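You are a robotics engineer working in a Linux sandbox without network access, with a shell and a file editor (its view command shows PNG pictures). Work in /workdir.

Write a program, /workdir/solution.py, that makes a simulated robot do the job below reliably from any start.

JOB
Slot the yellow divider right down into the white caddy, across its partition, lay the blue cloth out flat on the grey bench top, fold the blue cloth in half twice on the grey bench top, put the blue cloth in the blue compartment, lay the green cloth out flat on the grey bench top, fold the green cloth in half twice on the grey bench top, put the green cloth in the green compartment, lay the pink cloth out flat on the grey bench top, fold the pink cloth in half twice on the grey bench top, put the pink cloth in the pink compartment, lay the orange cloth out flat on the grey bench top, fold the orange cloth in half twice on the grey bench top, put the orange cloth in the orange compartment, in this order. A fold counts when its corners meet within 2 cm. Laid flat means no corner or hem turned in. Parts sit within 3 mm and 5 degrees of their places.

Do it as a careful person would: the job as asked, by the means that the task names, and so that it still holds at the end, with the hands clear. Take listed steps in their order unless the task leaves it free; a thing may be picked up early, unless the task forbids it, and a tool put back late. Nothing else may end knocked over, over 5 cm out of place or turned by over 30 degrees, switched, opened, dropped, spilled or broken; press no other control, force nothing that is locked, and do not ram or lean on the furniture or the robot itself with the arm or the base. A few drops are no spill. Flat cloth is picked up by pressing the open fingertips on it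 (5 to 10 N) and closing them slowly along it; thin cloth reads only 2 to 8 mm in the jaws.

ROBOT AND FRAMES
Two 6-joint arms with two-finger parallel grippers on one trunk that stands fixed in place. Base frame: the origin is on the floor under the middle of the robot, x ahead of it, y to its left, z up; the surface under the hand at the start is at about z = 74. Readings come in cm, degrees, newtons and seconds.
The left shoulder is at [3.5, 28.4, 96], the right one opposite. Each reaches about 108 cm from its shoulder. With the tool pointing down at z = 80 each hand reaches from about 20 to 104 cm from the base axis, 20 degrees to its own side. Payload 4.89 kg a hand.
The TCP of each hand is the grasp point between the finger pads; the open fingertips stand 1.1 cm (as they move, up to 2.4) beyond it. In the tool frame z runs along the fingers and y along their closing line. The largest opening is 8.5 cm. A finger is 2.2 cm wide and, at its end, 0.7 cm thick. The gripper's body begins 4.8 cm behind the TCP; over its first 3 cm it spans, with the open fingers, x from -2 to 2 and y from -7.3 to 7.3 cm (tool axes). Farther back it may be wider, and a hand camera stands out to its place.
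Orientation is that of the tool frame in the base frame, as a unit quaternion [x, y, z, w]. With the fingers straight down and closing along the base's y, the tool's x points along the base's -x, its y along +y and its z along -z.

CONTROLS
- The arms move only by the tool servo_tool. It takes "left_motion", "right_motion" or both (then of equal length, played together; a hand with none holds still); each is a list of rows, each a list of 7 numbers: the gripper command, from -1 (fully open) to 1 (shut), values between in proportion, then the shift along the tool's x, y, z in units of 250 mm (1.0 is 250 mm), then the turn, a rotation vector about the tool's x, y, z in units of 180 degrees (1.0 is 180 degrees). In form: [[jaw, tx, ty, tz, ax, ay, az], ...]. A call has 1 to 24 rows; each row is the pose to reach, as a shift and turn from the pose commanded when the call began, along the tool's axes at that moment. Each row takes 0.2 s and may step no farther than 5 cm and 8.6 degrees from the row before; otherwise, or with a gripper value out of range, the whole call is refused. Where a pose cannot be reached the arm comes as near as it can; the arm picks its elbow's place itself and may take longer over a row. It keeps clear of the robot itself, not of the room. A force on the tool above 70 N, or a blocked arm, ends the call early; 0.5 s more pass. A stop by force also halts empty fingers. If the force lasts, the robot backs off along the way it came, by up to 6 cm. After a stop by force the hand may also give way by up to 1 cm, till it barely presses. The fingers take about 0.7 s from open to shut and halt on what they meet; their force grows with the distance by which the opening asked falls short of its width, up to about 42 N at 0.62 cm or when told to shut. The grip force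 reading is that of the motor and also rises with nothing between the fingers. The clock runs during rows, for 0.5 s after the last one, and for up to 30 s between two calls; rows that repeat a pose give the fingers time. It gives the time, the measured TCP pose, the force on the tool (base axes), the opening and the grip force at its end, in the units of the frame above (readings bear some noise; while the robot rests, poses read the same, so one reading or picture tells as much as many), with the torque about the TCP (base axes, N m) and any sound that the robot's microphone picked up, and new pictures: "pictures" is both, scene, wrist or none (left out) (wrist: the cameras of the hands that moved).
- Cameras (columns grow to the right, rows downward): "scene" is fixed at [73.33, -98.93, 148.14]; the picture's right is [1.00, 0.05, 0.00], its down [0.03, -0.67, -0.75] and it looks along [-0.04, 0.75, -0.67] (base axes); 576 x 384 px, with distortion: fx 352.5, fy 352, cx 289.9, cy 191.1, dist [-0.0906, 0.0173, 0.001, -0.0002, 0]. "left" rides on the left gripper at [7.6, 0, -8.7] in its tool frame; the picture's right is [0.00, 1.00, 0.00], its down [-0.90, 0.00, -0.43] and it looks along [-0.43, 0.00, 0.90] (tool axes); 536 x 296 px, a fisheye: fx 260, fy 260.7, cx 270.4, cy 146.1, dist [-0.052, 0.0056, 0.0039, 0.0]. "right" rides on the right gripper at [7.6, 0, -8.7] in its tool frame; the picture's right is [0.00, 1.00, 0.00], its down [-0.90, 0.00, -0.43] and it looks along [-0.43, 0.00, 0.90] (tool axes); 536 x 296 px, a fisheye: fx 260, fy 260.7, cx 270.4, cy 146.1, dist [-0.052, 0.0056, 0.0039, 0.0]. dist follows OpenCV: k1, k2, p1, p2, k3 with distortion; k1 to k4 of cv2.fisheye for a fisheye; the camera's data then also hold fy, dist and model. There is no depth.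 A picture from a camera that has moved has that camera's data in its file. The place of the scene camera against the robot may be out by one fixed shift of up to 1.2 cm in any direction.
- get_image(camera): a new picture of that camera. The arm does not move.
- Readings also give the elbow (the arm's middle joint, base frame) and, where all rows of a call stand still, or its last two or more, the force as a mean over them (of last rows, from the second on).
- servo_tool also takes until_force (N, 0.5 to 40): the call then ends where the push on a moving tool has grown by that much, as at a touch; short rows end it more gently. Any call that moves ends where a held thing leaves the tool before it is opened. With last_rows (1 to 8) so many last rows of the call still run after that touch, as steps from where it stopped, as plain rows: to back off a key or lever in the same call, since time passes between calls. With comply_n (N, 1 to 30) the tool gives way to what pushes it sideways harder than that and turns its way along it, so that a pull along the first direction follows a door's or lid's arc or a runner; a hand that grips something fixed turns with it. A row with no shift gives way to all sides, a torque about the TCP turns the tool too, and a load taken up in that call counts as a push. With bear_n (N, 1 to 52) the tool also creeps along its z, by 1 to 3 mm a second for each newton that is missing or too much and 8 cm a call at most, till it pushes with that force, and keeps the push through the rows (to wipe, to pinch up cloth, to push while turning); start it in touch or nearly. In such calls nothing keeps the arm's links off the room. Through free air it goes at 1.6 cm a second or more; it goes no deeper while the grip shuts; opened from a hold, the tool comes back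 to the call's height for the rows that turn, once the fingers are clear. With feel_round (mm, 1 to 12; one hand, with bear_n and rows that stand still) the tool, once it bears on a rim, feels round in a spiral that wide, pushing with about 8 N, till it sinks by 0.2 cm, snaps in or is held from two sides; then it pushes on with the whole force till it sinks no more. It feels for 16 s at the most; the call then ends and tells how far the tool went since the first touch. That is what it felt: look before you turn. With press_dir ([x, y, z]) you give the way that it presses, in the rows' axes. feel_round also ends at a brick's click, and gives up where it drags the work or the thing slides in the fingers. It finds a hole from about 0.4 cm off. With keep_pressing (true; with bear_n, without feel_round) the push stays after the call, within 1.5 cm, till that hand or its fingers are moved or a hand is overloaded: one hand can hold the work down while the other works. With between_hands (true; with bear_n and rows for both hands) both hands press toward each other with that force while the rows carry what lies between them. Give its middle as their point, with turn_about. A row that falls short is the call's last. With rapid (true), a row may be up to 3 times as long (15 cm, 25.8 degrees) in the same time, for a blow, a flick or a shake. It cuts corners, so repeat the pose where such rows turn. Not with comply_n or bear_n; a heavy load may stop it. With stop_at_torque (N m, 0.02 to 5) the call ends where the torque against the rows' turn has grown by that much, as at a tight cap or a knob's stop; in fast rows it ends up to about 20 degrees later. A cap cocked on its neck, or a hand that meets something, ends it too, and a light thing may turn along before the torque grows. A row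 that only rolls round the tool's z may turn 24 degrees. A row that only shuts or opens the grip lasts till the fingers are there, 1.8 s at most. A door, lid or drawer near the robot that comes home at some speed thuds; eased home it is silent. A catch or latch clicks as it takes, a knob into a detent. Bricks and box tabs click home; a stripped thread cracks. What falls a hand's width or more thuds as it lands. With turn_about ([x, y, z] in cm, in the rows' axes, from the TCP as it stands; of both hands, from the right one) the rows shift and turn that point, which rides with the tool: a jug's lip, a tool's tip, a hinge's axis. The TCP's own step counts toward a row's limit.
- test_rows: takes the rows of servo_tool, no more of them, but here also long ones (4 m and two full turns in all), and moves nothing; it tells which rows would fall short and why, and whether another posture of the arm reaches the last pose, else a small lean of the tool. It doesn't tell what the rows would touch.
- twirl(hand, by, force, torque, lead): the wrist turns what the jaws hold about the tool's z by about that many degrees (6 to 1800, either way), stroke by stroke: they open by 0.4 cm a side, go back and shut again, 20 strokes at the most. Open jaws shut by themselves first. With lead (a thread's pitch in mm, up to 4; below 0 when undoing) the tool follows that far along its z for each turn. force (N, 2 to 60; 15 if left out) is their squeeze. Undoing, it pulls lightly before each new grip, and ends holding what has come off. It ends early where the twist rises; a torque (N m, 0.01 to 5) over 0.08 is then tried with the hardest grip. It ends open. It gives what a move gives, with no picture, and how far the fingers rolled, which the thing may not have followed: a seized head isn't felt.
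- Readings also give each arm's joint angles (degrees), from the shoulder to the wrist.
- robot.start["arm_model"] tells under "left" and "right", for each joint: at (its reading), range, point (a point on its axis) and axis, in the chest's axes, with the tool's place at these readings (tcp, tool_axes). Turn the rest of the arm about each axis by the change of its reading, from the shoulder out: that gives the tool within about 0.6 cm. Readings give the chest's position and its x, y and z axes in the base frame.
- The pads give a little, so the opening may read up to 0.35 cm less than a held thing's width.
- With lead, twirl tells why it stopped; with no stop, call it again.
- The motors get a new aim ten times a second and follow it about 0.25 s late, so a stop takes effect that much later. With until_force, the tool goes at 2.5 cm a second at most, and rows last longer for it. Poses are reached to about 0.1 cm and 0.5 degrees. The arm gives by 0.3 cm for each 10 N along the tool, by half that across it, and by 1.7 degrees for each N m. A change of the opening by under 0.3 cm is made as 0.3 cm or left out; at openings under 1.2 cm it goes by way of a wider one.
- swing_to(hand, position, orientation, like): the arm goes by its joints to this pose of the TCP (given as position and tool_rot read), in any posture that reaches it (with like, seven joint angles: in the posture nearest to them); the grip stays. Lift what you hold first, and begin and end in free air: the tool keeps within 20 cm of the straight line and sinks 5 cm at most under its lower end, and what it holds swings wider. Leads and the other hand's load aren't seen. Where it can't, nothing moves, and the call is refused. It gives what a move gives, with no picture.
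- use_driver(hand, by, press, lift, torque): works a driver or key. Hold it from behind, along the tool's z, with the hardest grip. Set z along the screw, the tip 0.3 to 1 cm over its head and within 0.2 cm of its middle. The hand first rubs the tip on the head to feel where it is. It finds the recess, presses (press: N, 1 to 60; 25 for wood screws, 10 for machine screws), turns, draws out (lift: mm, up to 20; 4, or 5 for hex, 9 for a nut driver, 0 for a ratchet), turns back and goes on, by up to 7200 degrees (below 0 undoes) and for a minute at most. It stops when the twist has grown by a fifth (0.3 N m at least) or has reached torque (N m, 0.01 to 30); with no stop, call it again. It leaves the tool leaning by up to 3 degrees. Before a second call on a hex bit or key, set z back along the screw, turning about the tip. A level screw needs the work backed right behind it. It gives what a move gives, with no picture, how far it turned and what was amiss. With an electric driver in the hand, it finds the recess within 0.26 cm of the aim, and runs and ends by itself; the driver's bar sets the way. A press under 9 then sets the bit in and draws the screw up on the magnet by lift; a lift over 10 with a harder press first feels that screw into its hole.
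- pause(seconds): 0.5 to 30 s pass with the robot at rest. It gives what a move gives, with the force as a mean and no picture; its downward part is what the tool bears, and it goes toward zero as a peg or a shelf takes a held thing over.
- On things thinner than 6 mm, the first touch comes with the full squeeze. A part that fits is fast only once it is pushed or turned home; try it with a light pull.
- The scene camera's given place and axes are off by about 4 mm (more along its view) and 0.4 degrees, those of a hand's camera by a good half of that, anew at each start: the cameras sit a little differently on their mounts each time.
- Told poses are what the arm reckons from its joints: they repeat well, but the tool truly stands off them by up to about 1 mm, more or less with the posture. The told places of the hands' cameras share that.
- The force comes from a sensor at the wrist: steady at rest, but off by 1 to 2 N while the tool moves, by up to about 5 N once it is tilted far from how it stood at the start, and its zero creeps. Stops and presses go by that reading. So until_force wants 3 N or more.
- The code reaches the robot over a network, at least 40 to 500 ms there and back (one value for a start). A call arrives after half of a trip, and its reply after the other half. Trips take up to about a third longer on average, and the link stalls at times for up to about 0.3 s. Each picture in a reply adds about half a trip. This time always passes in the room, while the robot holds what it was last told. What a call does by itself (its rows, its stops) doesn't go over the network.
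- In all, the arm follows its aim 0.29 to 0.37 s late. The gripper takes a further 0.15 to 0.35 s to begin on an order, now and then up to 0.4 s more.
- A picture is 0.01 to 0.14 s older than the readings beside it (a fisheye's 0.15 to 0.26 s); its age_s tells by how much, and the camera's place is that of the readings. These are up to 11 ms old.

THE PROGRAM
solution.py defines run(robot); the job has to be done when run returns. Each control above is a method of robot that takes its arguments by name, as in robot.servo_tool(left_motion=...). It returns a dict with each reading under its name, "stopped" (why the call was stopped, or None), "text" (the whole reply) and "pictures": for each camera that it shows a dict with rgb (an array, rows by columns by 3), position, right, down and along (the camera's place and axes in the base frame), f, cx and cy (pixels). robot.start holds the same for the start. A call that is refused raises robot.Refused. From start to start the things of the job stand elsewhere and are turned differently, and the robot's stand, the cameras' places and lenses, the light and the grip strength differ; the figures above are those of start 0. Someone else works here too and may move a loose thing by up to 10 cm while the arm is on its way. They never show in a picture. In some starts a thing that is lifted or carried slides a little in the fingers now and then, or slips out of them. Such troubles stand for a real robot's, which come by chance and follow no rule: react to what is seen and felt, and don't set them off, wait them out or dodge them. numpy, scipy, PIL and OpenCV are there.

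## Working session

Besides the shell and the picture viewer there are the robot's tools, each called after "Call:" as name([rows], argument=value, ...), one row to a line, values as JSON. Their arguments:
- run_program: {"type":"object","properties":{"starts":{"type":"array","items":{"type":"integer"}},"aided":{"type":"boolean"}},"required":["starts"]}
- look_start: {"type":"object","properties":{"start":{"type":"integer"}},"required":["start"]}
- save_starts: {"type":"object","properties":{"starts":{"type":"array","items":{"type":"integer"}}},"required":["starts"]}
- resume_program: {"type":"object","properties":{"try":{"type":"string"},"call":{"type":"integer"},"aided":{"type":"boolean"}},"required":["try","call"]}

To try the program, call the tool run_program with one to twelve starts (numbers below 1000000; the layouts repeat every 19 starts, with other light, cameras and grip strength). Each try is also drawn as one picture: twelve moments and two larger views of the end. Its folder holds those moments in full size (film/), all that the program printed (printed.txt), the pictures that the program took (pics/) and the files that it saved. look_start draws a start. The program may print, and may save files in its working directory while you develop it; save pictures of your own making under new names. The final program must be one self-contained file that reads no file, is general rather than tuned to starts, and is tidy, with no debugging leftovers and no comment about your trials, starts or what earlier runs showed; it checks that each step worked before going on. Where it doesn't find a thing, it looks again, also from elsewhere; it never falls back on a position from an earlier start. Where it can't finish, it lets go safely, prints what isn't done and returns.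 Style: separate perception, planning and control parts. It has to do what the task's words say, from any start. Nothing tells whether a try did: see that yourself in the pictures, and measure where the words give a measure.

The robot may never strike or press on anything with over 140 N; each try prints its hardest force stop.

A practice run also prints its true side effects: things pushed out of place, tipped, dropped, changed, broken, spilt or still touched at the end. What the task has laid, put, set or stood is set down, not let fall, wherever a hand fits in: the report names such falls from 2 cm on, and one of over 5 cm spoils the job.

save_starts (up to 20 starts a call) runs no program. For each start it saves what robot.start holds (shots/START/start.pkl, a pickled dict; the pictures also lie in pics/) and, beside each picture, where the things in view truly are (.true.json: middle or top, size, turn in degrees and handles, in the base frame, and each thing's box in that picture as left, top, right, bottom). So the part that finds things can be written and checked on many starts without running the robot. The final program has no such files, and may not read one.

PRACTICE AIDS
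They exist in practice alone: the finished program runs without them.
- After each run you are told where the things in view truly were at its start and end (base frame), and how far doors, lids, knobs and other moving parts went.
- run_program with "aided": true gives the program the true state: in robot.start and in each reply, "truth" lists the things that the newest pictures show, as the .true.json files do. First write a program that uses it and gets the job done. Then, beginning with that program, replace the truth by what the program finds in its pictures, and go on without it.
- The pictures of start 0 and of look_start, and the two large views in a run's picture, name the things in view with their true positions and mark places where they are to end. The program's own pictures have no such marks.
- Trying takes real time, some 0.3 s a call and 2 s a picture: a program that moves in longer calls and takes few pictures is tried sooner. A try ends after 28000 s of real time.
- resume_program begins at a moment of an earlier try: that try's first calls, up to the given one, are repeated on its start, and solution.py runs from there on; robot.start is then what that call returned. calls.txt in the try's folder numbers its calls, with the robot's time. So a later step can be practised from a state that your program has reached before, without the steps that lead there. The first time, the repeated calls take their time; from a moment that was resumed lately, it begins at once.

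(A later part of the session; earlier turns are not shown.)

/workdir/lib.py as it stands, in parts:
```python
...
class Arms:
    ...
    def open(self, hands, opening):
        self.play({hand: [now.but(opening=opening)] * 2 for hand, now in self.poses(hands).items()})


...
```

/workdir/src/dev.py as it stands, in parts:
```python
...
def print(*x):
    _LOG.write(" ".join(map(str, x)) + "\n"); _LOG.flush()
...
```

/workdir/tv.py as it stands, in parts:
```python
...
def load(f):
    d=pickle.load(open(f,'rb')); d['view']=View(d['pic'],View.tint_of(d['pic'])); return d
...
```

```bash
cd /workdir && cat src/p1_percep.py | sed -n 1,140p; cat src/p2_cloth.py
```

```text
# ======================================================================================
# Perception
# ======================================================================================

# Hue, hue tolerance, least saturation and least brightness of each colour, with the bench balanced to white.
COLOURS = {"blue": (222, 17, 0.3, 0.42), "green": (135, 35, 0.17, 0.17), "pink": (336, 22, 0.17, 0.25),
           "orange": (17, 13, 0.33, 0.3), "yellow": (43, 11, 0.38, 0.17)}


class View:
    """One picture together with the model of its camera."""

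    def __init__(self, picture, tint, mount_error=None):
        self.data = picture
        self.place(np.zeros(6) if mount_error is None else mount_error)
        rgb = picture["rgb"].astype(np.float32) / np.float32(tint)
        hsv = cv2.cvtColor(cv2.GaussianBlur(rgb, (0, 0), 1.0), cv2.COLOR_RGB2HSV)
        grey = hsv[..., 2][hsv[..., 1] < 0.12]
        self.rgb = rgb / np.float32(max(np.percentile(grey, 90), 40.0) if grey.size else 180.0)

    @staticmethod
    def tint_of(picture):
        """The camera's colour cast, taken from the bright colourless surfaces."""
        rgb = cv2.GaussianBlur(picture["rgb"].astype(np.float32), (0, 0), 1.5).reshape(-1, 3)
        pale = rgb[(np.ptp(rgb, axis=1) < 0.28 * rgb.max(1)) & (rgb.max(1) < 250)]
        bright = pale[pale.sum(1) >= np.percentile(pale.sum(1), 80)]
        return np.median(bright / bright.mean(1, keepdims=True), axis=0)

    def place(self, mount_error):
        """Sets the camera's pose: the told one, shifted and turned in the camera's own axes."""
        axes = np.array([self.data[key] for key in ("right", "down", "along")], float)
        self.position = np.asarray(self.data["position"], float) + mount_error[:3] @ axes
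        self.axes = Rotation.from_rotvec(mount_error[3:], degrees=True).as_matrix() @ axes

    def project(self, points):
        d = self.data
        k = d["dist"]
        q = (np.asarray(points, float) - self.position) @ self.axes.T
        radius = np.hypot(q[..., 0], q[..., 1]) + 1e-9
        angle = np.arctan2(radius, q[..., 2])
        if d["model"] == "fisheye":
            bent = angle * np.polyval([k[3], k[2], k[1], k[0], 1], angle ** 2)
        else:
            plain = np.tan(np.minimum(angle, 1.2))
            bent = plain * np.polyval([k[4], k[1], k[0], 1], plain ** 2)
        return q[..., :2] * (bent / radius)[..., None] * [d["f"], d["fy"]] + [d["cx"], d["cy"]]

    def sees(self, pixels, margin=2):
        rows, columns = self.rgb.shape[:2]
        inside = np.all((pixels >= margin) & (pixels <= [columns - 1 - margin, rows - 1 - margin]), -1)
        if self.data["model"] == "fisheye":
            inside &= norm(pixels - [self.data["cx"], self.data["cy"]]) < columns / 2 - 8
        return inside

    def behind_fingers(self, pixels):
        """Which pixels of a hand's camera the wide open fingers cover."""
        u, v = np.moveaxis((pixels - [self.data["cx"], self.data["cy"]]) / self.data["f"], -1, 0)
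        covered = (v > 0.5) | (v > 0.13) & (abs(u) > 0.28) & (abs(u) < 0.25 + 1.8 * v)
        return covered & (self.data["model"] == "fisheye")

    def sample(self, pixels):
        pixels = pixels.astype(np.float32)
        return cv2.remap(self.rgb, pixels[..., 0], pixels[..., 1], cv2.INTER_LINEAR)

    def share_of(self, colour, points):
        """How many of the points that are in view show a colour."""
        pixels = self.project(points)
        pixels = pixels[self.sees(pixels)]
        return has_colour(cv2.cvtColor(self.sample(pixels[None]), cv2.COLOR_RGB2HSV), colour).mean() if len(pixels) else 0


def has_colour(hsv, colour):
    hue, tolerance, saturation, brightness = COLOURS[colour]
    return (abs(wrap(hsv[..., 0] - hue)) < tolerance) & (hsv[..., 1] > saturation) & (hsv[..., 2] > brightness)


class TopView:
    """A picture redrawn on a level plane; the first index runs along x, the second along y."""

    def __init__(self, view, z, centre, half, cell):
        self.cell = cell
        self.origin = np.asarray(centre, float)[:2] - half
        steps = np.arange(int(round(2 * half / cell)) + 1) * cell
        self.xy = self.origin + np.stack(np.meshgrid(steps, steps, indexing="ij"), -1)
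        pixels = view.project(at_height(self.xy, z))
        self.seen = view.sees(pixels) & ~view.behind_fingers(pixels)
        self.rgb = cv2.GaussianBlur(view.sample(pixels), (0, 0), 0.8) * view.sees(pixels)[..., None]
        self.hsv = cv2.cvtColor(self.rgb, cv2.COLOR_RGB2HSV)

    def mask(self, colour):
        return has_colour(self.hsv, colour)

    def read(self, layer, points):
        index = np.moveaxis((np.asarray(points) - self.origin) / self.cell, -1, 0)
        return ndimage.map_coordinates(layer.astype(np.float32), index, order=1)

    def filled(self, polygon):
        points = np.round((polygon - self.origin) / self.cell).astype(np.int32)[:, ::-1]
        return cv2.fillPoly(np.zeros(self.seen.shape, np.uint8), [points.copy()], 1) > 0

    def outlines(self, mask, least_area):
        """The outlines of a mask's patches in the base frame: anticlockwise, the largest first."""
        contours, _ = cv2.findContours(mask.astype(np.uint8), cv2.RETR_EXTERNAL, cv2.CHAIN_APPROX_NONE)
        found = [self.origin + c[:, 0, ::-1] * self.cell for c in contours
                 if cv2.contourArea(c) * self.cell ** 2 >= least_area]
        return sorted((p if area(p) > 0 else p[::-1] for p in found), key=area, reverse=True)


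def area(polygon):
    return float(cross(polygon, np.roll(polygon, -1, 0)).sum() / 2)


def centroid(polygon):
    following = np.roll(polygon, -1, 0)
    return ((polygon + following) * cross(polygon, following)[:, None]).sum(0) / (6 * area(polygon))


def bounding_box(points):
    """Middle, yaw of the long side, length and width of the smallest rectangle round the points."""
    centre, (a, b), yaw = cv2.minAreaRect(np.asarray(points, np.float32))
    return np.array(centre), (yaw if a >= b else yaw + 90), max(a, b), min(a, b)


def depth_inside(polygon, point):
    return cv2.pointPolygonTest(np.asarray(polygon, np.float32), (float(point[0]), float(point[1])), True)


# ---- the caddy and the divider ---------------------------------------------------------

@dataclass
class Placed:
    """Where a rigid thing is: its reference point, its turn about the vertical and how far its x axis dips."""
    position: np.ndarray
    yaw: float
    dip: float = 0.0

    def to_base(self, points):
        return self.position + np.asarray(points, float) @ turn("ZY", [self.yaw, self.dip]).T

    def to_own(self, points):
# ---- the cloths and the room on the bench ----------------------------------------------

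@dataclass
class Corner:
    """A corner of a cloth's outline."""
    tip: np.ndarray
    ahead: np.ndarray  # the way its side runs, anticlockwise round the cloth
    behind: np.ndarray  # the way its other side runs
    straight: tuple  # how far each of these two sides runs straight
    place: float  # how far along the outline it lies
    promise: float  # how much it looks like one of the cloth's own four corners, lying flat
    pointed: float  # 1 for a right or sharp angle, less for a blunt one


@dataclass
class Hem:
    """A side of a cloth that lies nearly flat."""
    ends: np.ndarray
    outward: np.ndarray
    short: np.ndarray  # at either end, how much of the cloth's length is missing between this side and the opposite one
    nicks: np.ndarray  # at either end, how much of the corner is missing


class Cloth:
    """A cloth's outline as seen from above."""

    STEP = 0.2

    def __init__(self, outline, top):
        self.top = top
        outline = ndimage.gaussian_filter1d(outline, 1.5, axis=0, mode="wrap")
        run = np.r_[0, np.cumsum(norm(np.roll(outline, -1, 0) - outline))]
        self.perimeter = run[-1]
        places = np.arange(0, self.perimeter, self.STEP)
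        self.outline = np.stack([np.interp(places, run[:-1], c, period=self.perimeter) for c in outline.T], -1)
        self.area = area(self.outline)
        self.opened = self.area / CLOTH_SIDE ** 2
        self.middle = centroid(self.outline)
        outward = -leftward(unit(np.roll(self.outline, -2, 0) - np.roll(self.outline, 2, 0)))
        self.whole = bool(top.read(top.seen, self.outline + 0.5 * outward).min() > 0.5)
        beside, beyond = (top.read(top.hsv[..., 2], self.outline + gap * outward) for gap in (0.7, 2.0))
        self.shadow = np.clip(1 - beside / (beyond + 1e-6), 0, 0.3)

    def stretch_of(self, index, start, end):
        """The indices of the outline between two distances from one of its points."""
        return (index + np.round(np.linspace(start, end, int(abs(end - start) / self.STEP) + 1) / self.STEP)
                ).astype(int) % len(self.outline)

    def corners(self):
        reach = int(1.6 / self.STEP)
        ahead = np.roll(self.outline, -reach, 0) - self.outline
        before = self.outline - np.roll(self.outline, reach, 0)
        bend = np.degrees(np.arctan2(cross(before, ahead), (before * ahead).sum(1)))
        peaks = (bend > 30) & (bend == ndimage.maximum_filter1d(bend, 2 * reach + 1, mode="wrap"))
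        return [self.corner_at(index) for index in np.flatnonzero(peaks)]

    def corner_at(self, index):
        lines, straight, roughness = [], [], 0.0
        for sense in (1, -1):
            near = self.outline[self.stretch_of(index, 0.8 * sense, 3.8 * sense)]
            point, way = fit_line(near)
            lines.append((point, way))
            roughness = max(roughness, cross(way, near - point).std())
            far = self.outline[self.stretch_of(index, 0.8 * sense, CLOTH_SIDE * sense)] - point
            astray = abs(cross(way, far)) > 0.25 + 0.08 * (far @ way)
            straight.append(0.8 + self.STEP * np.argmax(np.r_[astray, True]))
        (_, ahead), (_, behind) = lines
        angle = np.degrees(np.arctan2(cross(ahead, behind), ahead @ behind)) % 360
        tip = crossing(*lines) if 60 < angle < 135 else self.outline[index]
        blunt = norm(tip - self.outline[index])
        shadow = self.shadow[self.stretch_of(index, -4, 4)].mean()
        doubt = (((angle - 90) / 14) ** 2 + (roughness / 0.11) ** 2 + (max(blunt - 0.4, 0) / 0.7) ** 2
                 + (max(shadow - 0.01, 0) / 0.04) ** 2 + (3 / min(straight)) ** 2)
        return Corner(tip if blunt < 1.2 else self.outline[index], ahead, behind, tuple(straight),
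                      index * self.STEP, float(1 / (1 + doubt / 3) ** 2), float(np.clip((145 - angle) / 45, 0, 1)))

    @cached_property
    def frame(self):
        """The corners, anticlockwise, of the four straight sides that fit the outline best."""
        box = rectangle(*bounding_box(self.outline))
        sides = []
        for a, b in zip(box, np.roll(box, -1, 0)):
            point, way = a, unit(b - a)
            share = (self.outline - a) @ way / norm(b - a)
            for tolerance in (1.2, 0.5, 0.3):
                near = (abs(cross(way, self.outline - point)) < tolerance) & (abs(share - 0.5) < 0.4)
                if near.sum() * self.STEP > 0.3 * norm(b - a):
                    point, way = fit_line(self.outline[near][np.argsort(share[near])])
            sides.append((point, way))
        return np.array([crossing(sides[k - 1], sides[k]) for k in range(4)])

    @property
    def sides(self):
        return norm(np.roll(self.frame, -1, 0) - self.frame)

    def dent(self):
        """How far the outline strays from its frame."""
        return max(abs(depth_inside(self.outline, point)) for point in along_sides(self.frame, 12))

    def unevenness(self):
        """By how much the outline falls short of that of a flat cloth; zero or less if nothing is turned in."""
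        diagonals = np.ptp(self.outline @ unit(self.frame[:2] - self.frame[2:]).T, axis=0)
        return max(CLOTH_SIDE - 1.0 - self.sides.min(), self.dent() - 1.0, np.sqrt(2) * CLOTH_SIDE - 1.9 - diagonals.min())

    def hems(self):
        for k in range(4):
            a, b, c, d = np.roll(self.frame, -k, 0)
            yield Hem(np.array([a, b]), -leftward(unit(b - a)), np.clip(CLOTH_SIDE - 0.3 - norm([d - a, c - b]), 0, 4),
                      np.array([max(-depth_inside(self.outline, end), 0) for end in (a, b)]))

    def stagger(self, toward):
        """How far apart the layers of a folded cloth end at the corner that lies toward a direction."""
        before, corner, after = np.roll(self.frame, 1 - np.argmax(self.frame @ toward), 0)[:3]
        near = self.outline[norm(self.outline - corner) < 9]
        ways = unit(corner - before), unit(corner - after)
        tips = [near[np.argmax(near @ (outward + 0.25 * along))] for outward, along in (ways, ways[::-1])]
        return float(norm(tips[0] - tips[1]))

    def first_fold_error(self, crease):
        """By how much the outline falls short of that of a well doubled cloth; zero or less if the corners meet."""
        stagger = max(self.stagger(sense * leftward(crease) - crease) for sense in (1, -1))
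        widths, lengths = np.sort(self.sides).reshape(2, 2)
        return max(lengths[1] - CLOTH_SIDE - 0.65, CLOTH_SIDE - 1.5 - lengths[0], widths[1] - CLOTH_SIDE / 2 - 0.75,
                   stagger - 1.4, self.dent() - 1.3)

    def rumple(self):
        """How sharply the shade changes well inside the outline, as it does round a flap that lies on top."""
        slope = ndimage.gaussian_gradient_magnitude(np.log(self.top.rgb.sum(-1) + 1e-3), 1.5) / self.top.cell
        inner = ndimage.binary_erosion(self.top.filled(self.outline), iterations=round(3.1 / self.top.cell))
        return float(np.percentile(slope[inner], 97)) if inner.any() else np.inf

    def second_fold_error(self, open_corner):
        """The same for a cloth that is folded twice."""
        return max(self.sides.max() - CLOTH_SIDE / 2 - 0.42, self.stagger(open_corner) - 1.5, self.dent() - 1.2,
                   5 * (self.rumple() - 0.2))


def fit_line(points):
    """A point on the line through the points, and the way that they run along it."""
    middle = points.mean(0)
    way = np.linalg.svd(points - middle, full_matrices=False)[2][0]
    return middle, way if way @ (points[-1] - points[0]) >= 0 else -way


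def crossing(first, second):
    (p, u), (q, v) = first, second
    return p + u * cross(q - p, v) / cross(u, v)


def find_cloth(view, colour, z, near, ignore=None):
    """The cloth of a colour near a place, or None. What lies in the polygon 'ignore' is left out."""
    top = TopView(view, z, near, 30, 0.12)
    wanted = ~top.filled(ignore) if ignore is not None else True
    core = top.mask(colour) & wanted
    rough = top.outlines(core, 45)
    if not rough:
        return None
    patch = top.filled(rough[0])
    hue, saturation = COLOURS[colour][0], np.median(top.hsv[..., 1][patch & core])
    mask = (abs(wrap(top.hsv[..., 0] - hue)) < COLOURS[colour][1] + 4) & (top.hsv[..., 1] > 0.5 * saturation)
    mask &= ndimage.binary_dilation(patch, iterations=12) & wanted
    return Cloth(top.outlines(ndimage.binary_closing(mask | patch & ndimage.binary_erosion(patch, iterations=4),
                                                     iterations=2), 0)[0], top)


def stowing_error(view, caddy, colour, open_corner):
    """By how much a cloth falls short of lying folded within its compartment. Its outline takes in its label."""
    middle = caddy.to_base([*LABELS[colour], 0.3])
    cloth = find_cloth(view, colour, middle[2], middle)
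    if cloth is None or not label_covered(view, caddy, colour):
        return np.inf
    farthest = abs(caddy.to_own(at_height(cloth.outline, middle[2]))[:, :2] - LABELS[colour]).max()
    return max(farthest - 9.2, cloth.sides.max() - 14.8, cloth.stagger(open_corner) - 1.4)


def places_in_caddy(view, caddy, colour):
    """The places, clear of the caddy's walls, that show a cloth's colour; those off its own label first."""
    places = [place for label in sorted(LABELS, key=lambda label: label == colour) for place in on_label(label, 5)]
    return [caddy.to_base(place) for place in places
            if view.share_of(colour, caddy.to_base(at_height(along_sides(rectangle(place, 0, 3, 3), 3), 0.5))) > 0.8]


class BenchMap:
    """What covers the bench, kept up to date from the pictures."""

    CENTRE, HALF, CELL = (65.0, 0.0), 70, 0.5

    def __init__(self):
        steps = np.arange(int(2 * self.HALF / self.CELL) + 1) * self.CELL - self.HALF
        self.xy = self.CENTRE + np.stack(np.meshgrid(steps, steps, indexing="ij"), -1)
        self.known, self.blocked = np.zeros((2, len(steps), len(steps)), bool)
        self.cloths = {colour: self.known.copy() for colour in CLOTHS}
        self.solids = {}  # the outlines of the caddy and of the divider's stand

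    def cells(self, polygon):
        points = np.round((polygon - self.xy[0, 0]) / self.CELL).astype(np.int32)[:, ::-1]
        return cv2.fillPoly(np.zeros(self.known.shape, np.uint8), [points.copy()], 1) > 0

    def update(self, view, bench_z):
        top = TopView(view, bench_z, self.CENTRE, self.HALF, self.CELL)
        seen = top.seen & (norm(self.xy - view.position[:2]) < view.position[2] - bench_z)
        self.known |= seen
        bare, outside = seen.copy(), ~self.cells(self.solids["caddy"])
        for colour, layer in self.cloths.items():
            cloth = ndimage.binary_opening(top.mask(colour) & outside, iterations=2)
            layer[seen] = ndimage.binary_fill_holes(ndimage.binary_dilation(cloth, iterations=2))[seen]
            bare &= ~layer
        self.blocked[bare] = ((top.hsv[..., 1] > 0.14) | (top.hsv[..., 2] < 0.64))[bare]

    def near_edge(self):
        """Where, seen from the caddy toward the robot, the bench ends."""
        x, y = np.moveaxis(self.xy, -1, 0)
        counted = self.known & (abs(y) < 25) & (x < self.solids["caddy"][:, 0].min() + 3)
        mostly_floor = (self.blocked & counted).sum(1) > np.maximum(0.7 * counted.sum(1), 20 / self.CELL)
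        return x[mostly_floor].max(initial=0)

    def place_of(self, colour):
        patches, count = ndimage.label(self.cloths[colour])
        sizes = np.bincount(patches.ravel())[1:] * self.CELL ** 2
        return self.xy[patches == 1 + np.argmax(sizes)].mean(0) if count and sizes.max() > 60 else None

    def forget(self, colour):
        self.cloths[colour][:] = False

    def cloths_in(self, polygon):
        inside = self.cells(polygon)
        return [colour for colour, layer in self.cloths.items() if layer[inside].sum() * self.CELL ** 2 > 25]


class Room:
    """What is in one cloth's way on the bench: other cloths less so than hard things and the bench's end."""

    def __init__(self, bench, colour):
        self.bench = bench
        hard = [ndimage.binary_opening(bench.blocked | ~bench.known, iterations=2), bench.xy[..., 0] <= bench.near_edge(),
                *map(bench.cells, bench.solids.values())]
        soft = [layer for other, layer in bench.cloths.items() if other != colour]
        self.hindrance = np.float32(np.any(soft, 0) + 2.0 * np.any(hard, 0))

    def crowding(self, polygon):
        return self.hindrance[self.bench.cells(polygon)].sum() * self.bench.CELL ** 2

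    def is_hard(self, polygon):
        return self.hindrance[self.bench.cells(polygon)].max(initial=0) > 1

    def fingers_fit(self, place):
        return (self.crowding(rectangle(place, 0, 8, 8)) < 110
                and all(depth_inside(outline, place) < -3.2 for outline in self.bench.solids.values()))
```

```bash
cd /workdir && cat src/dev2.py src/eh.txt src/e29.py build.sh rr.sh; cat mock.py
```

```text
def dist(name):
    t = TRUTH.get(name + " cloth")
    if not t or "own_corners" not in t: return "?"
    c = np.array(t["own_corners"]); return f"{[round(float(norm(c[i, :2] - c[j, :2])), 1) for i, j in ((0, 1), (1, 2), (2, 3), (3, 0), (0, 2), (1, 3))]} {(c[:, 2] - 74).round(1)} {t['lies_open']} top{round(t['top_z'] - 74, 1)}".replace(",", "")
def _after(cls, name, f):
    o = getattr(cls, name)
    def wrapped(self, *a, **k):
        r = None
        try: r = o(self, *a, **k); return r
        finally: f(self, r, *a)
    setattr(cls, name, wrapped)
def _seen(self, c, colour, height, thickness, *a):
    head = "SEE", _N[0], colour, thickness, "|", f"t{self.arms.reply['clock']:.0f}"
    if c is None: print("VAR NOCLOTH")
    elif thickness < 0.3 and c.opened < 0.78: print(*head, round(c.opened, 2))
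    else: print(*head, f"u{c.unevenness():.2f}" if thickness < 0.3 else f"{c.sides.round(1)} d{c.dent():.1f}", "| T", dist(colour))
_after(Lookout, "see_cloth", _seen)
_LOOK = [0]
_after(Arms, "look", lambda *a: _LOOK.__setitem__(0, _N[0]))
def _chosen(self, p, *a):
    if p is None: return
    f = lambda g: [(h[0], *[round(float(x), 1) for x in (*q.tips[:2], q.yaw, q.lean)]) for h, q in g.items()]
    if isinstance(p, Stroking): print("PLAN", _LOOK[0], repr(f(p.at(0, 0, 0, 1.5))), "|", "st" + "/".join(f"{heading(t.way):.0f}" for t in p.tracks))
    else: print("PLAN", _LOOK[0], repr(f(p.grips)), "|", len(p.grips), f"way{heading(p.track.way):.0f} ", f"t{p.tilt}" * (p.tilt not in (0, 40)), f"d{p.drag}" * (p.drag == 4))
_after(Hands, "choose", _chosen)
_after(Hands, "pinch", lambda self, r, poses: print("W", [self.arms.width(h) for h in poses]))
_after(Hands, "clamp", lambda self, r, c, *a: print("W", [self.arms.width(h) for h in c.grips]))
_after(Hands, 'take_up', lambda self, r, c: print('UP', c.bite, r))
_after(Hands, "stretch", lambda self, r, p: r and print("SPAN", round(r.track.span)))
_after(Hands, "slot", lambda self, r, *a: print("VAR SLOT", r and round(r, 2), self.arms.reply["clock"]))
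_after(DividerStep, "feel_in_slot", lambda self, r: (print("FELT", r and (r.position, round(r.dip, 2))), show("yellow divider")))
_after(Cloth, "first_fold_error", lambda self, r, w: print(f"E{r:.2f}"))
_after(Cloth, "second_fold_error", lambda self, r, w: print(f"E{r:.2f} st{self.stagger(w):.1f}"))
_se = stowing_error
def stowing_error(view, caddy, colour, w):
    r = _se(view, caddy, colour, w); print("SEE", _N[0], colour, 1.0, f"| E{r:.2f} | T", dist(colour)); return r
def label_in_place(view, caddy, colour):
    print(f"L{view.share_of(colour, caddy.to_base(along_sides(on_label(colour, LABEL_SIDE - 1.6), 10))):.2f}"); return True
_run = run
def run(robot):
    try: _run(Spy(robot))
    except Stop: print("VAR STOP")
    except Exception: print("VAR", _tb.format_exc()[-700:])
LAY = {}
def corners_of(colour): return np.array(TRUTH[colour + " cloth"]["own_corners"])
def note_sides(colour, plan, k):
    if colour + " cloth" not in TRUTH: return
    h, g = next(iter(plan.grips.items())); way = direction(heading(plan.track.way) - plan.track.yaws[h] + g.yaw)
    LAY[k] = (corners_of(colour)[:, :2] - np.mean([p.tips[:2] for p in plan.grips.values()], 0)) @ way
    LAY["z"] = corners_of(colour)[:, 2] - 74
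def order(): return np.argsort([{(0, 0): 0, (1, 0): 1, (1, 1): 2, (0, 1): 3}[int(a > 0), int(b > 0)] for a, b in zip(LAY[1], LAY[2])])
def fmt(v): return "[" + " ".join(f"{x:.1f}" for x in v) + "]"
def layers(colour, way):
    c = corners_of(colour)[order()]; m = np.array(TRUTH[colour + " cloth"]["centre"]); q = c[:, :2] - c[0, :2]
    lat = leftward(way) * np.sign((c[:, :2].mean(0) - m[:2]) @ leftward(way))
    return f"MAX {norm(c[:, None, :2] - c[:, :2]).max():.1f} long{fmt(-q[1:] @ way)} lat{fmt(q[1:] @ lat)} z{fmt(c[:, 2] - 74)}"
OFFS = [(0,0),(0,5),(-5,0),(-15,0),(-10,0),(0,10),(5,0),(-10,5),(0,-5),(5,5),(-10,-5),(5,-10)]
def prelude(robot):
    lo = Lookout(Hands(Arms(robot), Reach(robot.start))); lo.survey(); lo.bench.solids["stand"] = rectangle(lo.caddy.position + [0, 21, 0], 0, 34, 5)
    s = ClothStep(lo, "blue"); s.moves = iter(range(6)); s.leeway = 5
    s.near = np.array(TRUTH["blue cloth"]["centre"][:2])
    return lo, s
def first(s):
    H = s.hands
    c = s.lay_flat()
    spot = s.spot(); plan = H.choose(first_folds(c, spot, s.reach, s.room(), s.laid)); note_sides(s.colour, plan, 1)
    H.fold(plan); s.note_laid(spot, plan)
    return s.see(42, 0.4)
_un = Cloth.unevenness
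Cloth.unevenness = lambda self: _un(self) - 0.3 * (_un(self) > 0)
def report(s, tag, open_corner, *more):
    cloth = s.see(30, 0.7); e = cloth.second_fold_error(open_corner)
    print("\nRES", tag, _N[0], *more, layers("blue", s.laid), f"E{e:.1f}", "top", round(TRUTH["blue cloth"]["top_z"] - 74, 1)); return cloth
def run(robot):
    try: trial(Spy(robot))
    except Stop: print("VAR STOP")
    except Exception: print("RES", _tb.format_exc()[-130:].replace("\n", " "))
def layers(colour, way):
    c = corners_of(colour)[order()][[1, 0, 3, 2]]; m = np.array(TRUTH[colour + " cloth"]["centre"]); q = c[:3, :2] - c[3, :2]
    lat = leftward(way) * np.sign((c[:, :2].mean(0) - m[:2]) @ leftward(way))
    return f"M {norm(c[:, None, :2] - c[:, :2]).max():.1f} {norm(c[:, None] - c).max():.1f} {fmt(q @ way)}{fmt(q @ lat)} z{fmt(c[:, 2] - 74)}"
OFFS = [(0,0),(0,5),(-5,0),(-15,0),(-10,0),(0,10),(5,0),(-10,5),(0,-5),(5,5),(-10,-5),(5,-10)]
def prelude(robot):
    lo = Lookout(Hands(Arms(robot), Reach(robot.start))); lo.survey(); lo.bench.solids["stand"] = rectangle(lo.caddy.position + [0, 21, 0], 0, 34, 5)
    s = ClothStep(lo, "blue"); s.moves = iter(range(6)); s.leeway = 5
    s.near = np.array(TRUTH["blue cloth"]["centre"][:2])
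    return lo, s
def first(s):
    H = s.hands
    c = s.lay_flat()
    spot = s.spot(); plan = H.choose(first_folds(c, spot, s.reach, s.room(), s.laid)); note_sides(s.colour, plan, 1)
    H.fold(plan); s.note_laid(spot, plan)
    return s.see(42, 0.4)
_un = Cloth.unevenness
Cloth.unevenness = lambda self: _un(self) - 0.3 * (_un(self) > 0)
def report(s, tag, open_corner, *more):
    cloth = s.see(30, 0.7); e = cloth.second_fold_error(open_corner)
    print("\nRES", tag, _N[0], *more, layers("blue", s.laid), f"E{e:.1f}", "top", round(TRUTH["blue cloth"]["top_z"] - 74, 1)); return cloth
def run(robot):
    try: trial(Spy(robot))
    except Stop: print("VAR STOP")
    except Exception: print("RES", _tb.format_exc()[-130:].replace("\n", " "))
def layers(colour, way):
    c = corners_of(colour)[order()][[1, 0, 3, 2]]; m = np.array(TRUTH[colour + " cloth"]["centre"]); q = c[:3, :2] - c[3, :2]
    lat = leftward(way) * np.sign((c[:, :2].mean(0) - m[:2]) @ leftward(way))
    return f"M {norm(c[:, None, :2] - c[:, :2]).max():.1f} {norm(c[:, None] - c).max():.1f} {fmt(q @ way)}{fmt(q @ lat)} z{fmt(c[:, 2] - 74)}"
def trial(robot):
    lo, s = prelude(robot); H, A = s.hands, s.arms
    k = OFFS.index(which(robot)); b = (3.6, 4.1)[k % 2]; s.BITES = b,; H.FOUR_LAYERS = 0.12
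    doubled = first(s); z = s.reach.bench_z; crease = s.laid
    f = H.choose(second_folds(doubled.frame, z, s.room())); e = f.track.way; LAY[2] = (corners_of("blue")[:, :2] - doubled.middle) @ e
    open_corner = unit(e - crease); oh = min(HANDS, key=lambda h: f.grips[h].xy @ crease)
    H.clamp(f); A.follow(f.ascent(s.reach), step=2.7); w = f"{A.width(oh):.2f}/{A.width(OTHER[oh]):.2f}"; H.lay(f, 2.8); H.stroke(f.smoothing())
    s.note_laid(doubled.middle + 6.4 * e, f)
    p1, p2 = f.uncurling(); H.stroke(p1); A.follow(p2.push(), bear_n=5)
    report(s, "d", open_corner, w, "bot", order()[2])
    plan = s.take_up(crease, open_corner); (hand,) = plan.grips; w0 = A.width(hand)
    A.follow(plan.ascent(s.reach), step=2.7); w = A.width(hand); hem = plan.turned(e)
    top = lambda: round(TRUTH["blue cloth"]["top_z"] - 74, 1); mid = lo.caddy.to_base([*LABELS["blue"], 0])[:2]
    def state(tag): A.look(hand); print("\nRES    ", tag, layers("blue", hem))
    A.follow(plan.descent(), step=2.7); state(f"lay {b} {w0} {w}")
    end = plan.descent()[-1][hand]; d = -unit(hem + plan.track.way)
    go = lambda *a: A.follow([{hand: end.at(end.xy + x * d)} for x in a for _ in (0, 1)], step=1.2)
    go(1.6); state("push")
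    go(-1.1, 0.8, -0.55, 0.35, -0.2, 0); state("wigg")
    A.open(plan.grips, 2.8); A.move([plan.retreat(2.8)], step=2)
    H.stroke(plan.smoothing()); view = lo.look_down(mid, 30)
    E = stowing_error(view, lo.caddy, "blue", plan.turned(open_corner))
    print("\nRES     end ", layers("blue", hem), top(), f"E{E:.1f}", fmt(np.array(TRUTH["blue cloth"]["centre"][:2]) - mid))
#!/bin/bash
cd /workdir
if [ -n "$1" ]; then cat src/p[0-9]*.py src/dev.py src/dev2.py src/dev3.py src/$1 > solution.py; else cat src/p[0-9]*.py > solution.py; fi
cat src/p[0-9]*.py > lib.py
python3 -m py_compile solution.py
#!/bin/bash
for d in runs/$1_*; do echo -n "${d: -3} "; grep -h "^RES" $d/log.txt | sed -E "s/[(),']//g" | cut -c5-200; done
"""Kinematic stand-in for the robot: runs solution.py to catch coding slips."""
import sys,os,pickle,copy,runpy,numpy as np,cv2
from scipy.spatial.transform import Rotation as R
S=int(sys.argv[1]); start=pickle.load(open(f'/workdir/shots/{S}/start.pkl','rb'))
OFF=np.array([(0,0),(0,5),(-5,0),(-15,0),(-10,0),(-5,0),(0,10),(5,0),(0,5),(-10,5),(0,0),(0,-5),(-10,0),(5,5),(5,5),(-5,0),(-10,5),(-10,-5),(5,-10)][S])
os.makedirs('/tmp/mock',exist_ok=True); os.chdir('/tmp/mock'); sys.path.insert(0,'/workdir'); import solution as L
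rng=np.random.default_rng(S)
COL=dict(blue=(70,105,185),green=(75,150,95),pink=(205,125,155),orange=(200,105,55),yellow=(200,150,30))
cad=np.array([64,-42])+OFF; W={'div':L.Placed(np.r_[cad+[0,21],77.2],0.)}
cl={c:L.rectangle(np.array(p)+OFF,a,19,11) for c,p,a in(('blue',(55,20),80),('green',(76,32),30),('pink',(86,10),70),('orange',(87,-11),100))}
def render(pic):
    v=L.View.__new__(L.View); v.data=pic; v.place(np.zeros(6)); im=np.full((pic['rgb'].shape[0]*3,pic['rgb'].shape[1]*3,3),60,np.uint8)
    def poly(P,c,hull=False):
        Q=np.vstack([np.linspace(a,b,40) for a,b in zip(P,np.roll(P,-1,0))]); cv2.fillPoly(im,[np.round((v.project(Q)*3+1)*8).astype(np.int32)],c,cv2.LINE_8,3)
    poly(L.at_height(L.rectangle(np.array([78,0])+OFF,0,70,140),74),(180,180,180))
    for c,m in L.LABELS.items():
        poly(L.at_height(L.rectangle(cad+m,0,13,13),74.45),COL[c]); poly(L.at_height(L.rectangle(cad+m,0,1.5,7),74.45),(200,200,200))
    poly(L.at_height(L.rectangle(cad+[0,21],0,22,5),74.5),(50,50,50))
    for c,P in cl.items(): poly(L.at_height(P,74.2),COL[c])
    B=W['div'].to_base(L.BOX_CORNERS*L.DIVIDER_SIZE)
    for f in((0,1,5,4),(2,3,7,6),(1,3,7,5)): poly(B[list(f)],COL['yellow'])
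    return cv2.resize(im,None,fx=1/3,fy=1/3,interpolation=cv2.INTER_AREA)
class Robot:
    class Refused(Exception): pass
    def __init__(s):
        s.shut={}; s.r=dict(start); s.start=start; s.Rm={h:R.from_quat(start[h+'_tool_rot']).as_matrix() for h in L.HANDS}
        start['truth']=[dict(name='white cloth caddy',centre=[*cad,76],yaw=0)]
        for p in start['pictures'].values(): p['rgb']=render(p)
    def servo_tool(s,**k):
        r=dict(s.r); r['stopped']=None; r['pictures']={}; n=set()
        for h in L.HANDS:
            if h+'_motion' not in k: continue
            rows=np.array(k[h+'_motion']); n.add(len(rows)); assert 1<=len(rows)<=24 and len(n)==1 and abs(rows[:,0]).max()<=1
            p0,R0=np.array(r[h+'_position']),s.Rm[h]; pp,Rp=p0,R0; j=list(r[h+'_joint angles'])
            for row in rows:
                p=p0+R0@row[1:4]*25; Rn=R0@R.from_rotvec(row[4:]*np.pi).as_matrix(); rv=R.from_matrix(Rp.T@Rn).as_rotvec(degrees=True)
                assert np.linalg.norm(p-pp)<=5 and (np.linalg.norm(rv)<=8.6 or np.linalg.norm(rv[:2])<1e-3 and abs(rv[2])<24),(p-pp,rv)
                assert not(row[0]<1 and s.shut.get(h) and p[2]>83 and 'force' not in str(s.r.get('stopped')) and s.shut[h]=='pinch'),'opened in the air'
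                s.shut[h]=row[0]==1 and ('pinch' if 'bear_n' in k and rows[0,0]<1 else s.shut.get(h) or 1)
                j[-1]+=L.SIDE[h]*L.wrap(L.heading(Rn[:,0])-L.heading(Rp[:,0])); pp,Rp=p,Rn
            s.Rm[h]=Rp; r[h+'_position']=pp.round(2).tolist(); r[h+'_tool_rot']=R.from_matrix(Rp).as_quat().tolist(); r[h+'_joint angles']=j
            r[h+'_gripper_width']=max((1-rows[-1,0])*4.25,0.6)
        r['clock']=round(r['clock']+0.2*len(rows)+0.9,1)
        if k.get('until_force') in (4,8.5): r['right_position'][2]+=1; r['stopped']='force'
        if k.get('until_force')==3 and len(k)==3: r['stopped']='force'
        s.r=r; return r
    def test_rows(s,**k): assert all(len(v)<=24 for v in k.values()); return dict(text='ok',stopped=None)
    def pause(s,seconds): return s.r
    def get_image(s,camera):
        p=dict(start['pictures'][camera])
        if camera!='scene':
            M=s.Rm[camera]; p.update(position=s.r[camera+'_position']+M@[7.6,0,-8.7],right=M@[0,1,0],down=M@[-.903,0,-.43],along=M@[-.43,0,.903])
        p['rgb']=render(p); return dict(pictures={camera:p},truth=[dict(name=c+' cloth',centre=[*P.mean(0),74.2],own_corners=L.at_height(P,74.1).round(1).tolist(),lies_open=1,top_z=75) for c,P in cl.items()])
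def hook(name,f):
    o=getattr(L.Hands,name)
    def w(self,*a,**k): r=o(self,*a,**k); f(*a); return r
    setattr(L.Hands,name,w)
BAD=0.25*(len(sys.argv)>2)
def put(p,back,l,w,c=None):
    t=p.track; m=np.mean([g.xy for g in p.grips.values()],0); c=max(cl,key=lambda c:L.depth_inside(cl[c],m))
    cl[c]=L.rectangle(t.origin[:2]-back*t.way,L.heading(t.way),l,w); W['c']=c
    if BAD and c=='green' and 'p' not in W: W['p']=1; cl['pink']=L.rectangle(np.array([66,-3])+OFF,20,22,12)
def laid(p,*a):
    if isinstance(p,L.Stowing): put(p,p.free-6,12.7+4*(rng.random()<BAD),12.7)
    elif p.free<12: put(p,p.free-5.7,12.7+3*(rng.random()<BAD),25.3 if p.track.span>15 else 12.7)
    else: put(p,p.free-12.7,*([rng.choice([25.3,22.7]),25.3] if len(p.grips)==2 else [24,14]))
hook('lay',laid)
hook('slot',lambda *a:W.update(div=L.Placed(np.r_[cad,77.0],0.)))
def stroked(t,*a):
    if 'c' in W and 540<abs(L.area(cl[W['c']])) and rng.random()<0.5: cl[W['c']]=L.rectangle(cl[W['c']].mean(0),0,25.3,25.3)
hook('stroke',stroked)
rb=Robot(); L.run(rb); print('clock',rb.r['clock'])
```

```bash
cd /workdir && grep -n "class Stowing" -A26 old/src_035/p4_clothplan.py; grep -n "^def stowings" -A28 old/src_035/p4_clothplan.py; sed -n 140,146p src/p1_percep.py; cat src/dev.py src/dev3.py; python3 -c "
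import pickle,numpy as np
s=pickle.load(open('shots/0/start.pkl','rb'));m=s['arm_model']['right']
for k in m: print(k,m[k])"
```

```text
139:class Stowing(ClampedLaying):
140-    """Carries a folded cloth over the caddy's walls."""
141-
142-    def ascent(self, reach):
143-        clearance = DIVIDER_SIZE[2] + 3
144-        return [self.edge.at(-4, self.free), self.edge.at(-4, self.free + clearance), self.hanging(clearance)]
145-
146-    def descent(self):
147-        return [self.hanging(), *super().descent()]
148-
149-
150-@dataclass(frozen=True)
151-class Stroking:
152-    """How the hands go along tracks while they press on a cloth."""
153-    tracks: list
154-    course: list  # row by row: how far along, the tilt and the opening
155-
156-    def at(self, height, along, tilt, opening):
157-        return {hand: pose for track in self.tracks for hand, pose in track.at(along, height, tilt, opening).items()}
158-
159-    def approach(self):
160-        return [self.at(height, *self.course[0]) for height in (1.2, 0.7, 0.2)]
161-
162-    def push(self):
163-        return [self.at(0.2, *row) for row in (self.course[0], *self.course, self.course[-1])]
164-
165-    def landmarks(self, reach):
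374:def stowings(cloth, open_corner, goal, reach):
375-    """The ways to hang a folded cloth from its four own corners and lay it down about a goal."""
376-    k = np.argmax(cloth.frame @ open_corner)
377-    way, diagonal = unit(cloth.frame[k] - cloth.frame[k - 2]), CLOTH_SIDE / np.sqrt(2)
378-    bite = BITE + 0.5
379-    place = at_height(cloth.frame[k] - bite * way, reach.bench_z)
380-    options = []
381-    for hand, quarter, corner, tilt in itertools.product(HANDS, (90, -90), (45, 135, 225, 315), (25, 10, 0)):
382-        yaw = wrap(heading(way) + quarter, about=reach.bearing(hand, place))
383-        edge = Track(place, way, {hand: yaw})
384-        by = wrap(goal.yaw + corner + quarter, about=reach.bearing(hand, goal.position)) - yaw
385-        track = edge.moved(goal.position, by, diagonal / 2 - bite - 0.4)
386-        options.append((abs(by) + abs(yaw) / 4 + norm(goal.position - reach.base[hand]) - 4 * tilt,
387-                        Stowing(edge.clamping(CLAMP_OPENING), track, diagonal - bite, 2, tilt, 1.0, edge)))
388-    return in_order(options)
389-
    def to_own(self, points):
        return (np.asarray(points, float) - self.position) @ turn("ZY", [self.yaw, self.dip])


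def spot_caddy(view, bench_z):
    """Finds the caddy roughly from the pattern of its labels; the position is that of its floor."""
    top = TopView(view, bench_z + CADDY_FLOOR, (65, 0), 90, 0.4)

# ---- dev only
import time as _time, pickle as _pickle, traceback as _tb
_LOG = open("log.txt", "w"); _T0 = _time.time(); TRUTH = {}; _N = [0]
def print(*x):
    _LOG.write(" ".join(map(str, x)) + "\n"); _LOG.flush()
np.set_printoptions(precision=2, suppress=True, linewidth=200)
def which(robot):
    t = robot.start["truth"]; t = t.get("things") if isinstance(t, dict) else t
    x, y, _ = next(q for q in t if q["name"] == "white cloth caddy")["centre"]; return round(x - 64), round(y + 42)
def _note(r):
    t = r.get("truth")
    if t:
        for x in (t.get("things") if isinstance(t, dict) else t): TRUTH[x["name"]] = x
class Stop(BaseException): pass
CAP = [1800]
class Spy:
    def __init__(s, robot):
        s._r = robot; s.start = robot.start; s.Refused = robot.Refused; _note(robot.start); s.last = robot.start
    def __getattr__(s, name):
        def call(**kw):
            if _time.time() - _T0 > CAP[0] and name == "test_rows": raise Stop
            _N[0] += 1
            r = getattr(s._r, name)(**kw); _note(r)
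            who = ">".join(f.name for f in _tb.extract_stack()[-7:-1] if f.name not in ("play", "move", "go", "<module>", "_run_code", "_run_module_as_main", "run", "wrapped"))
            if name == "get_image":
                p = r["pictures"][kw["camera"]]
                _pickle.dump(dict(pic=p, cam=kw["camera"], truth=dict(TRUTH), who=who), open(f"v{_N[0]:04d}.pkl", "wb"))
                print(f"  #{_N[0]} {who} {kw['camera']}")
            elif name == "test_rows": print(f"  #{_N[0]} test", max(map(len, kw.values())), r["text"][:300].replace("\n", " | "))
            elif "clock" in r:
                hs = [h for h in HANDS if h + "_motion" in kw]
                extra = [e for e in r["text"].split("chest axes")[-1].split("\n")[1:] if not e.startswith("truth")]
                print(f"  #{_N[0]} {_time.time()-_T0:.0f}s t={r['clock']} {who}", *[f"| {h[0]} {r[h+'_position']} F{r.get(h+'_mean force', r[h+'_contact_force'])} w{r[h+'_gripper_width']} g{r[h+'_grip_force']}" for h in hs], *([">>", extra] if extra else []))
            return r
        return call
def show(name):
    t = TRUTH.get(name)
    if t: print("TRUE", name, *([t["own_corners"], t["lies_open"], t["top_z"]] if "own_corners" in t else [t["centre"], t["yaw"], t.get("tilt")]))
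_AM = {'left': {'at': [10.23, 14.58, 0.0, 92.03, 106.61, 90.01, 10.23], 'range': [[-170.0, 170.0], [-95.0, 112.0], [0.0, 0.0], [2.0, 164.0], [-66.0, 273.0], [-170.0, 170.0], [-175.0, 175.0]], 'point': [[6.0, 42.0, 0.0], [3.55, 28.42, 0.0], [3.55, 28.42, 0.0], [16.41, 39.41, 41.13], [53.37, 32.74, 29.92], [51.12, 20.24, 29.92], [60.96, 18.47, 19.92]], 'axis': [[0.0, 0.0, -1.0], [0.1776, 0.9841, 0.0], [0.0, 0.0, 0.0], [0.1776, 0.9841, 0.0], [-0.1776, -0.9841, 0.0], [0.9841, -0.1776, -0.0001], [0.0001, -0.0003, 1.0]], 'slides': [False, False, False, False, False, False, False], 'tcp': [60.96, 18.47, 5.72], 'tool_axes': [[-1.0, 0.0, 0.0001], [0.0, 1.0, 0.0003], [-0.0001, 0.0003, -1.0]]}, 'right': {'at': [-4.86, -7.1, 0.0, 104.7, 97.55, 89.95, -4.87], 'range': [[-170.0, 170.0], [-95.0, 112.0], [0.0, 0.0], [2.0, 164.0], [-66.0, 273.0], [-170.0, 170.0], [-175.0, 175.0]], 'point': [[6.0, -42.0, 0.0], [7.17, -28.25, 0.0], [7.17, -28.25, 0.0], [0.83, -40.86, 42.17], [39.54, -44.15, 36.98], [40.62, -31.49, 36.98], [50.57, -32.33, 26.98]], 'axis': [[0.0, 0.0, 1.0], [0.0846, 0.9964, 0.0], [0.0, 0.0, 0.0], [0.0846, 0.9964, 0.0], [-0.0846, -0.9964, 0.0], [-0.9964, 0.0846, 0.0009], [-0.0009, 0.0009, -1.0]], 'slides': [False, False, False, False, False, False, False], 'tcp': [50.56, -32.32, 12.77], 'tool_axes': [[-1.0, -0.0003, 0.0009], [-0.0003, 1.0, 0.0009], [-0.0009, 0.0009, -1.0]]}}
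def resumed(robot):
    robot = Spy(robot); robot.start = dict(robot.start)
    robot.start.setdefault("arm_model", _AM)
    lo = Lookout(Hands(Arms(robot), Reach(robot.start))); lo.arms.look("scene")
    lo.note_caddy(Placed(at_height(np.array(TRUTH["grey bench top"]["top"]) - [6, 29.3, 0], 74.37), 0.0)); lo.reach.bench_z = 73.92
    lo.bench.solids["stand"] = rectangle(lo.caddy.position + [0, 21, 0], 0, *STAND_SIZE)
    return lo
at [-4.86, -7.1, 0.0, 104.7, 97.55, 89.95, -4.87]
range [[-170.0, 170.0], [-95.0, 112.0], [0.0, 0.0], [2.0, 164.0], [-66.0, 273.0], [-170.0, 170.0], [-175.0, 175.0]]
point [[6.0, -42.0, 0.0], [7.17, -28.25, 0.0], [7.17, -28.25, 0.0], [0.83, -40.86, 42.17], [39.54, -44.15, 36.98], [40.62, -31.49, 36.98], [50.57, -32.33, 26.98]]
axis [[0.0, 0.0, 1.0], [0.0846, 0.9964, 0.0], [0.0, 0.0, 0.0], [0.0846, 0.9964, 0.0], [-0.0846, -0.9964, 0.0], [-0.9964, 0.0846, 0.0009], [-0.0009, 0.0009, -1.0]]
slides [False, False, False, False, False, False, False]
tcp [50.56, -32.32, 12.77]
tool_axes [[-1.0, -0.0003, 0.0009], [-0.0003, 1.0, 0.0009], [-0.0009, 0.0009, -1.0]]
```

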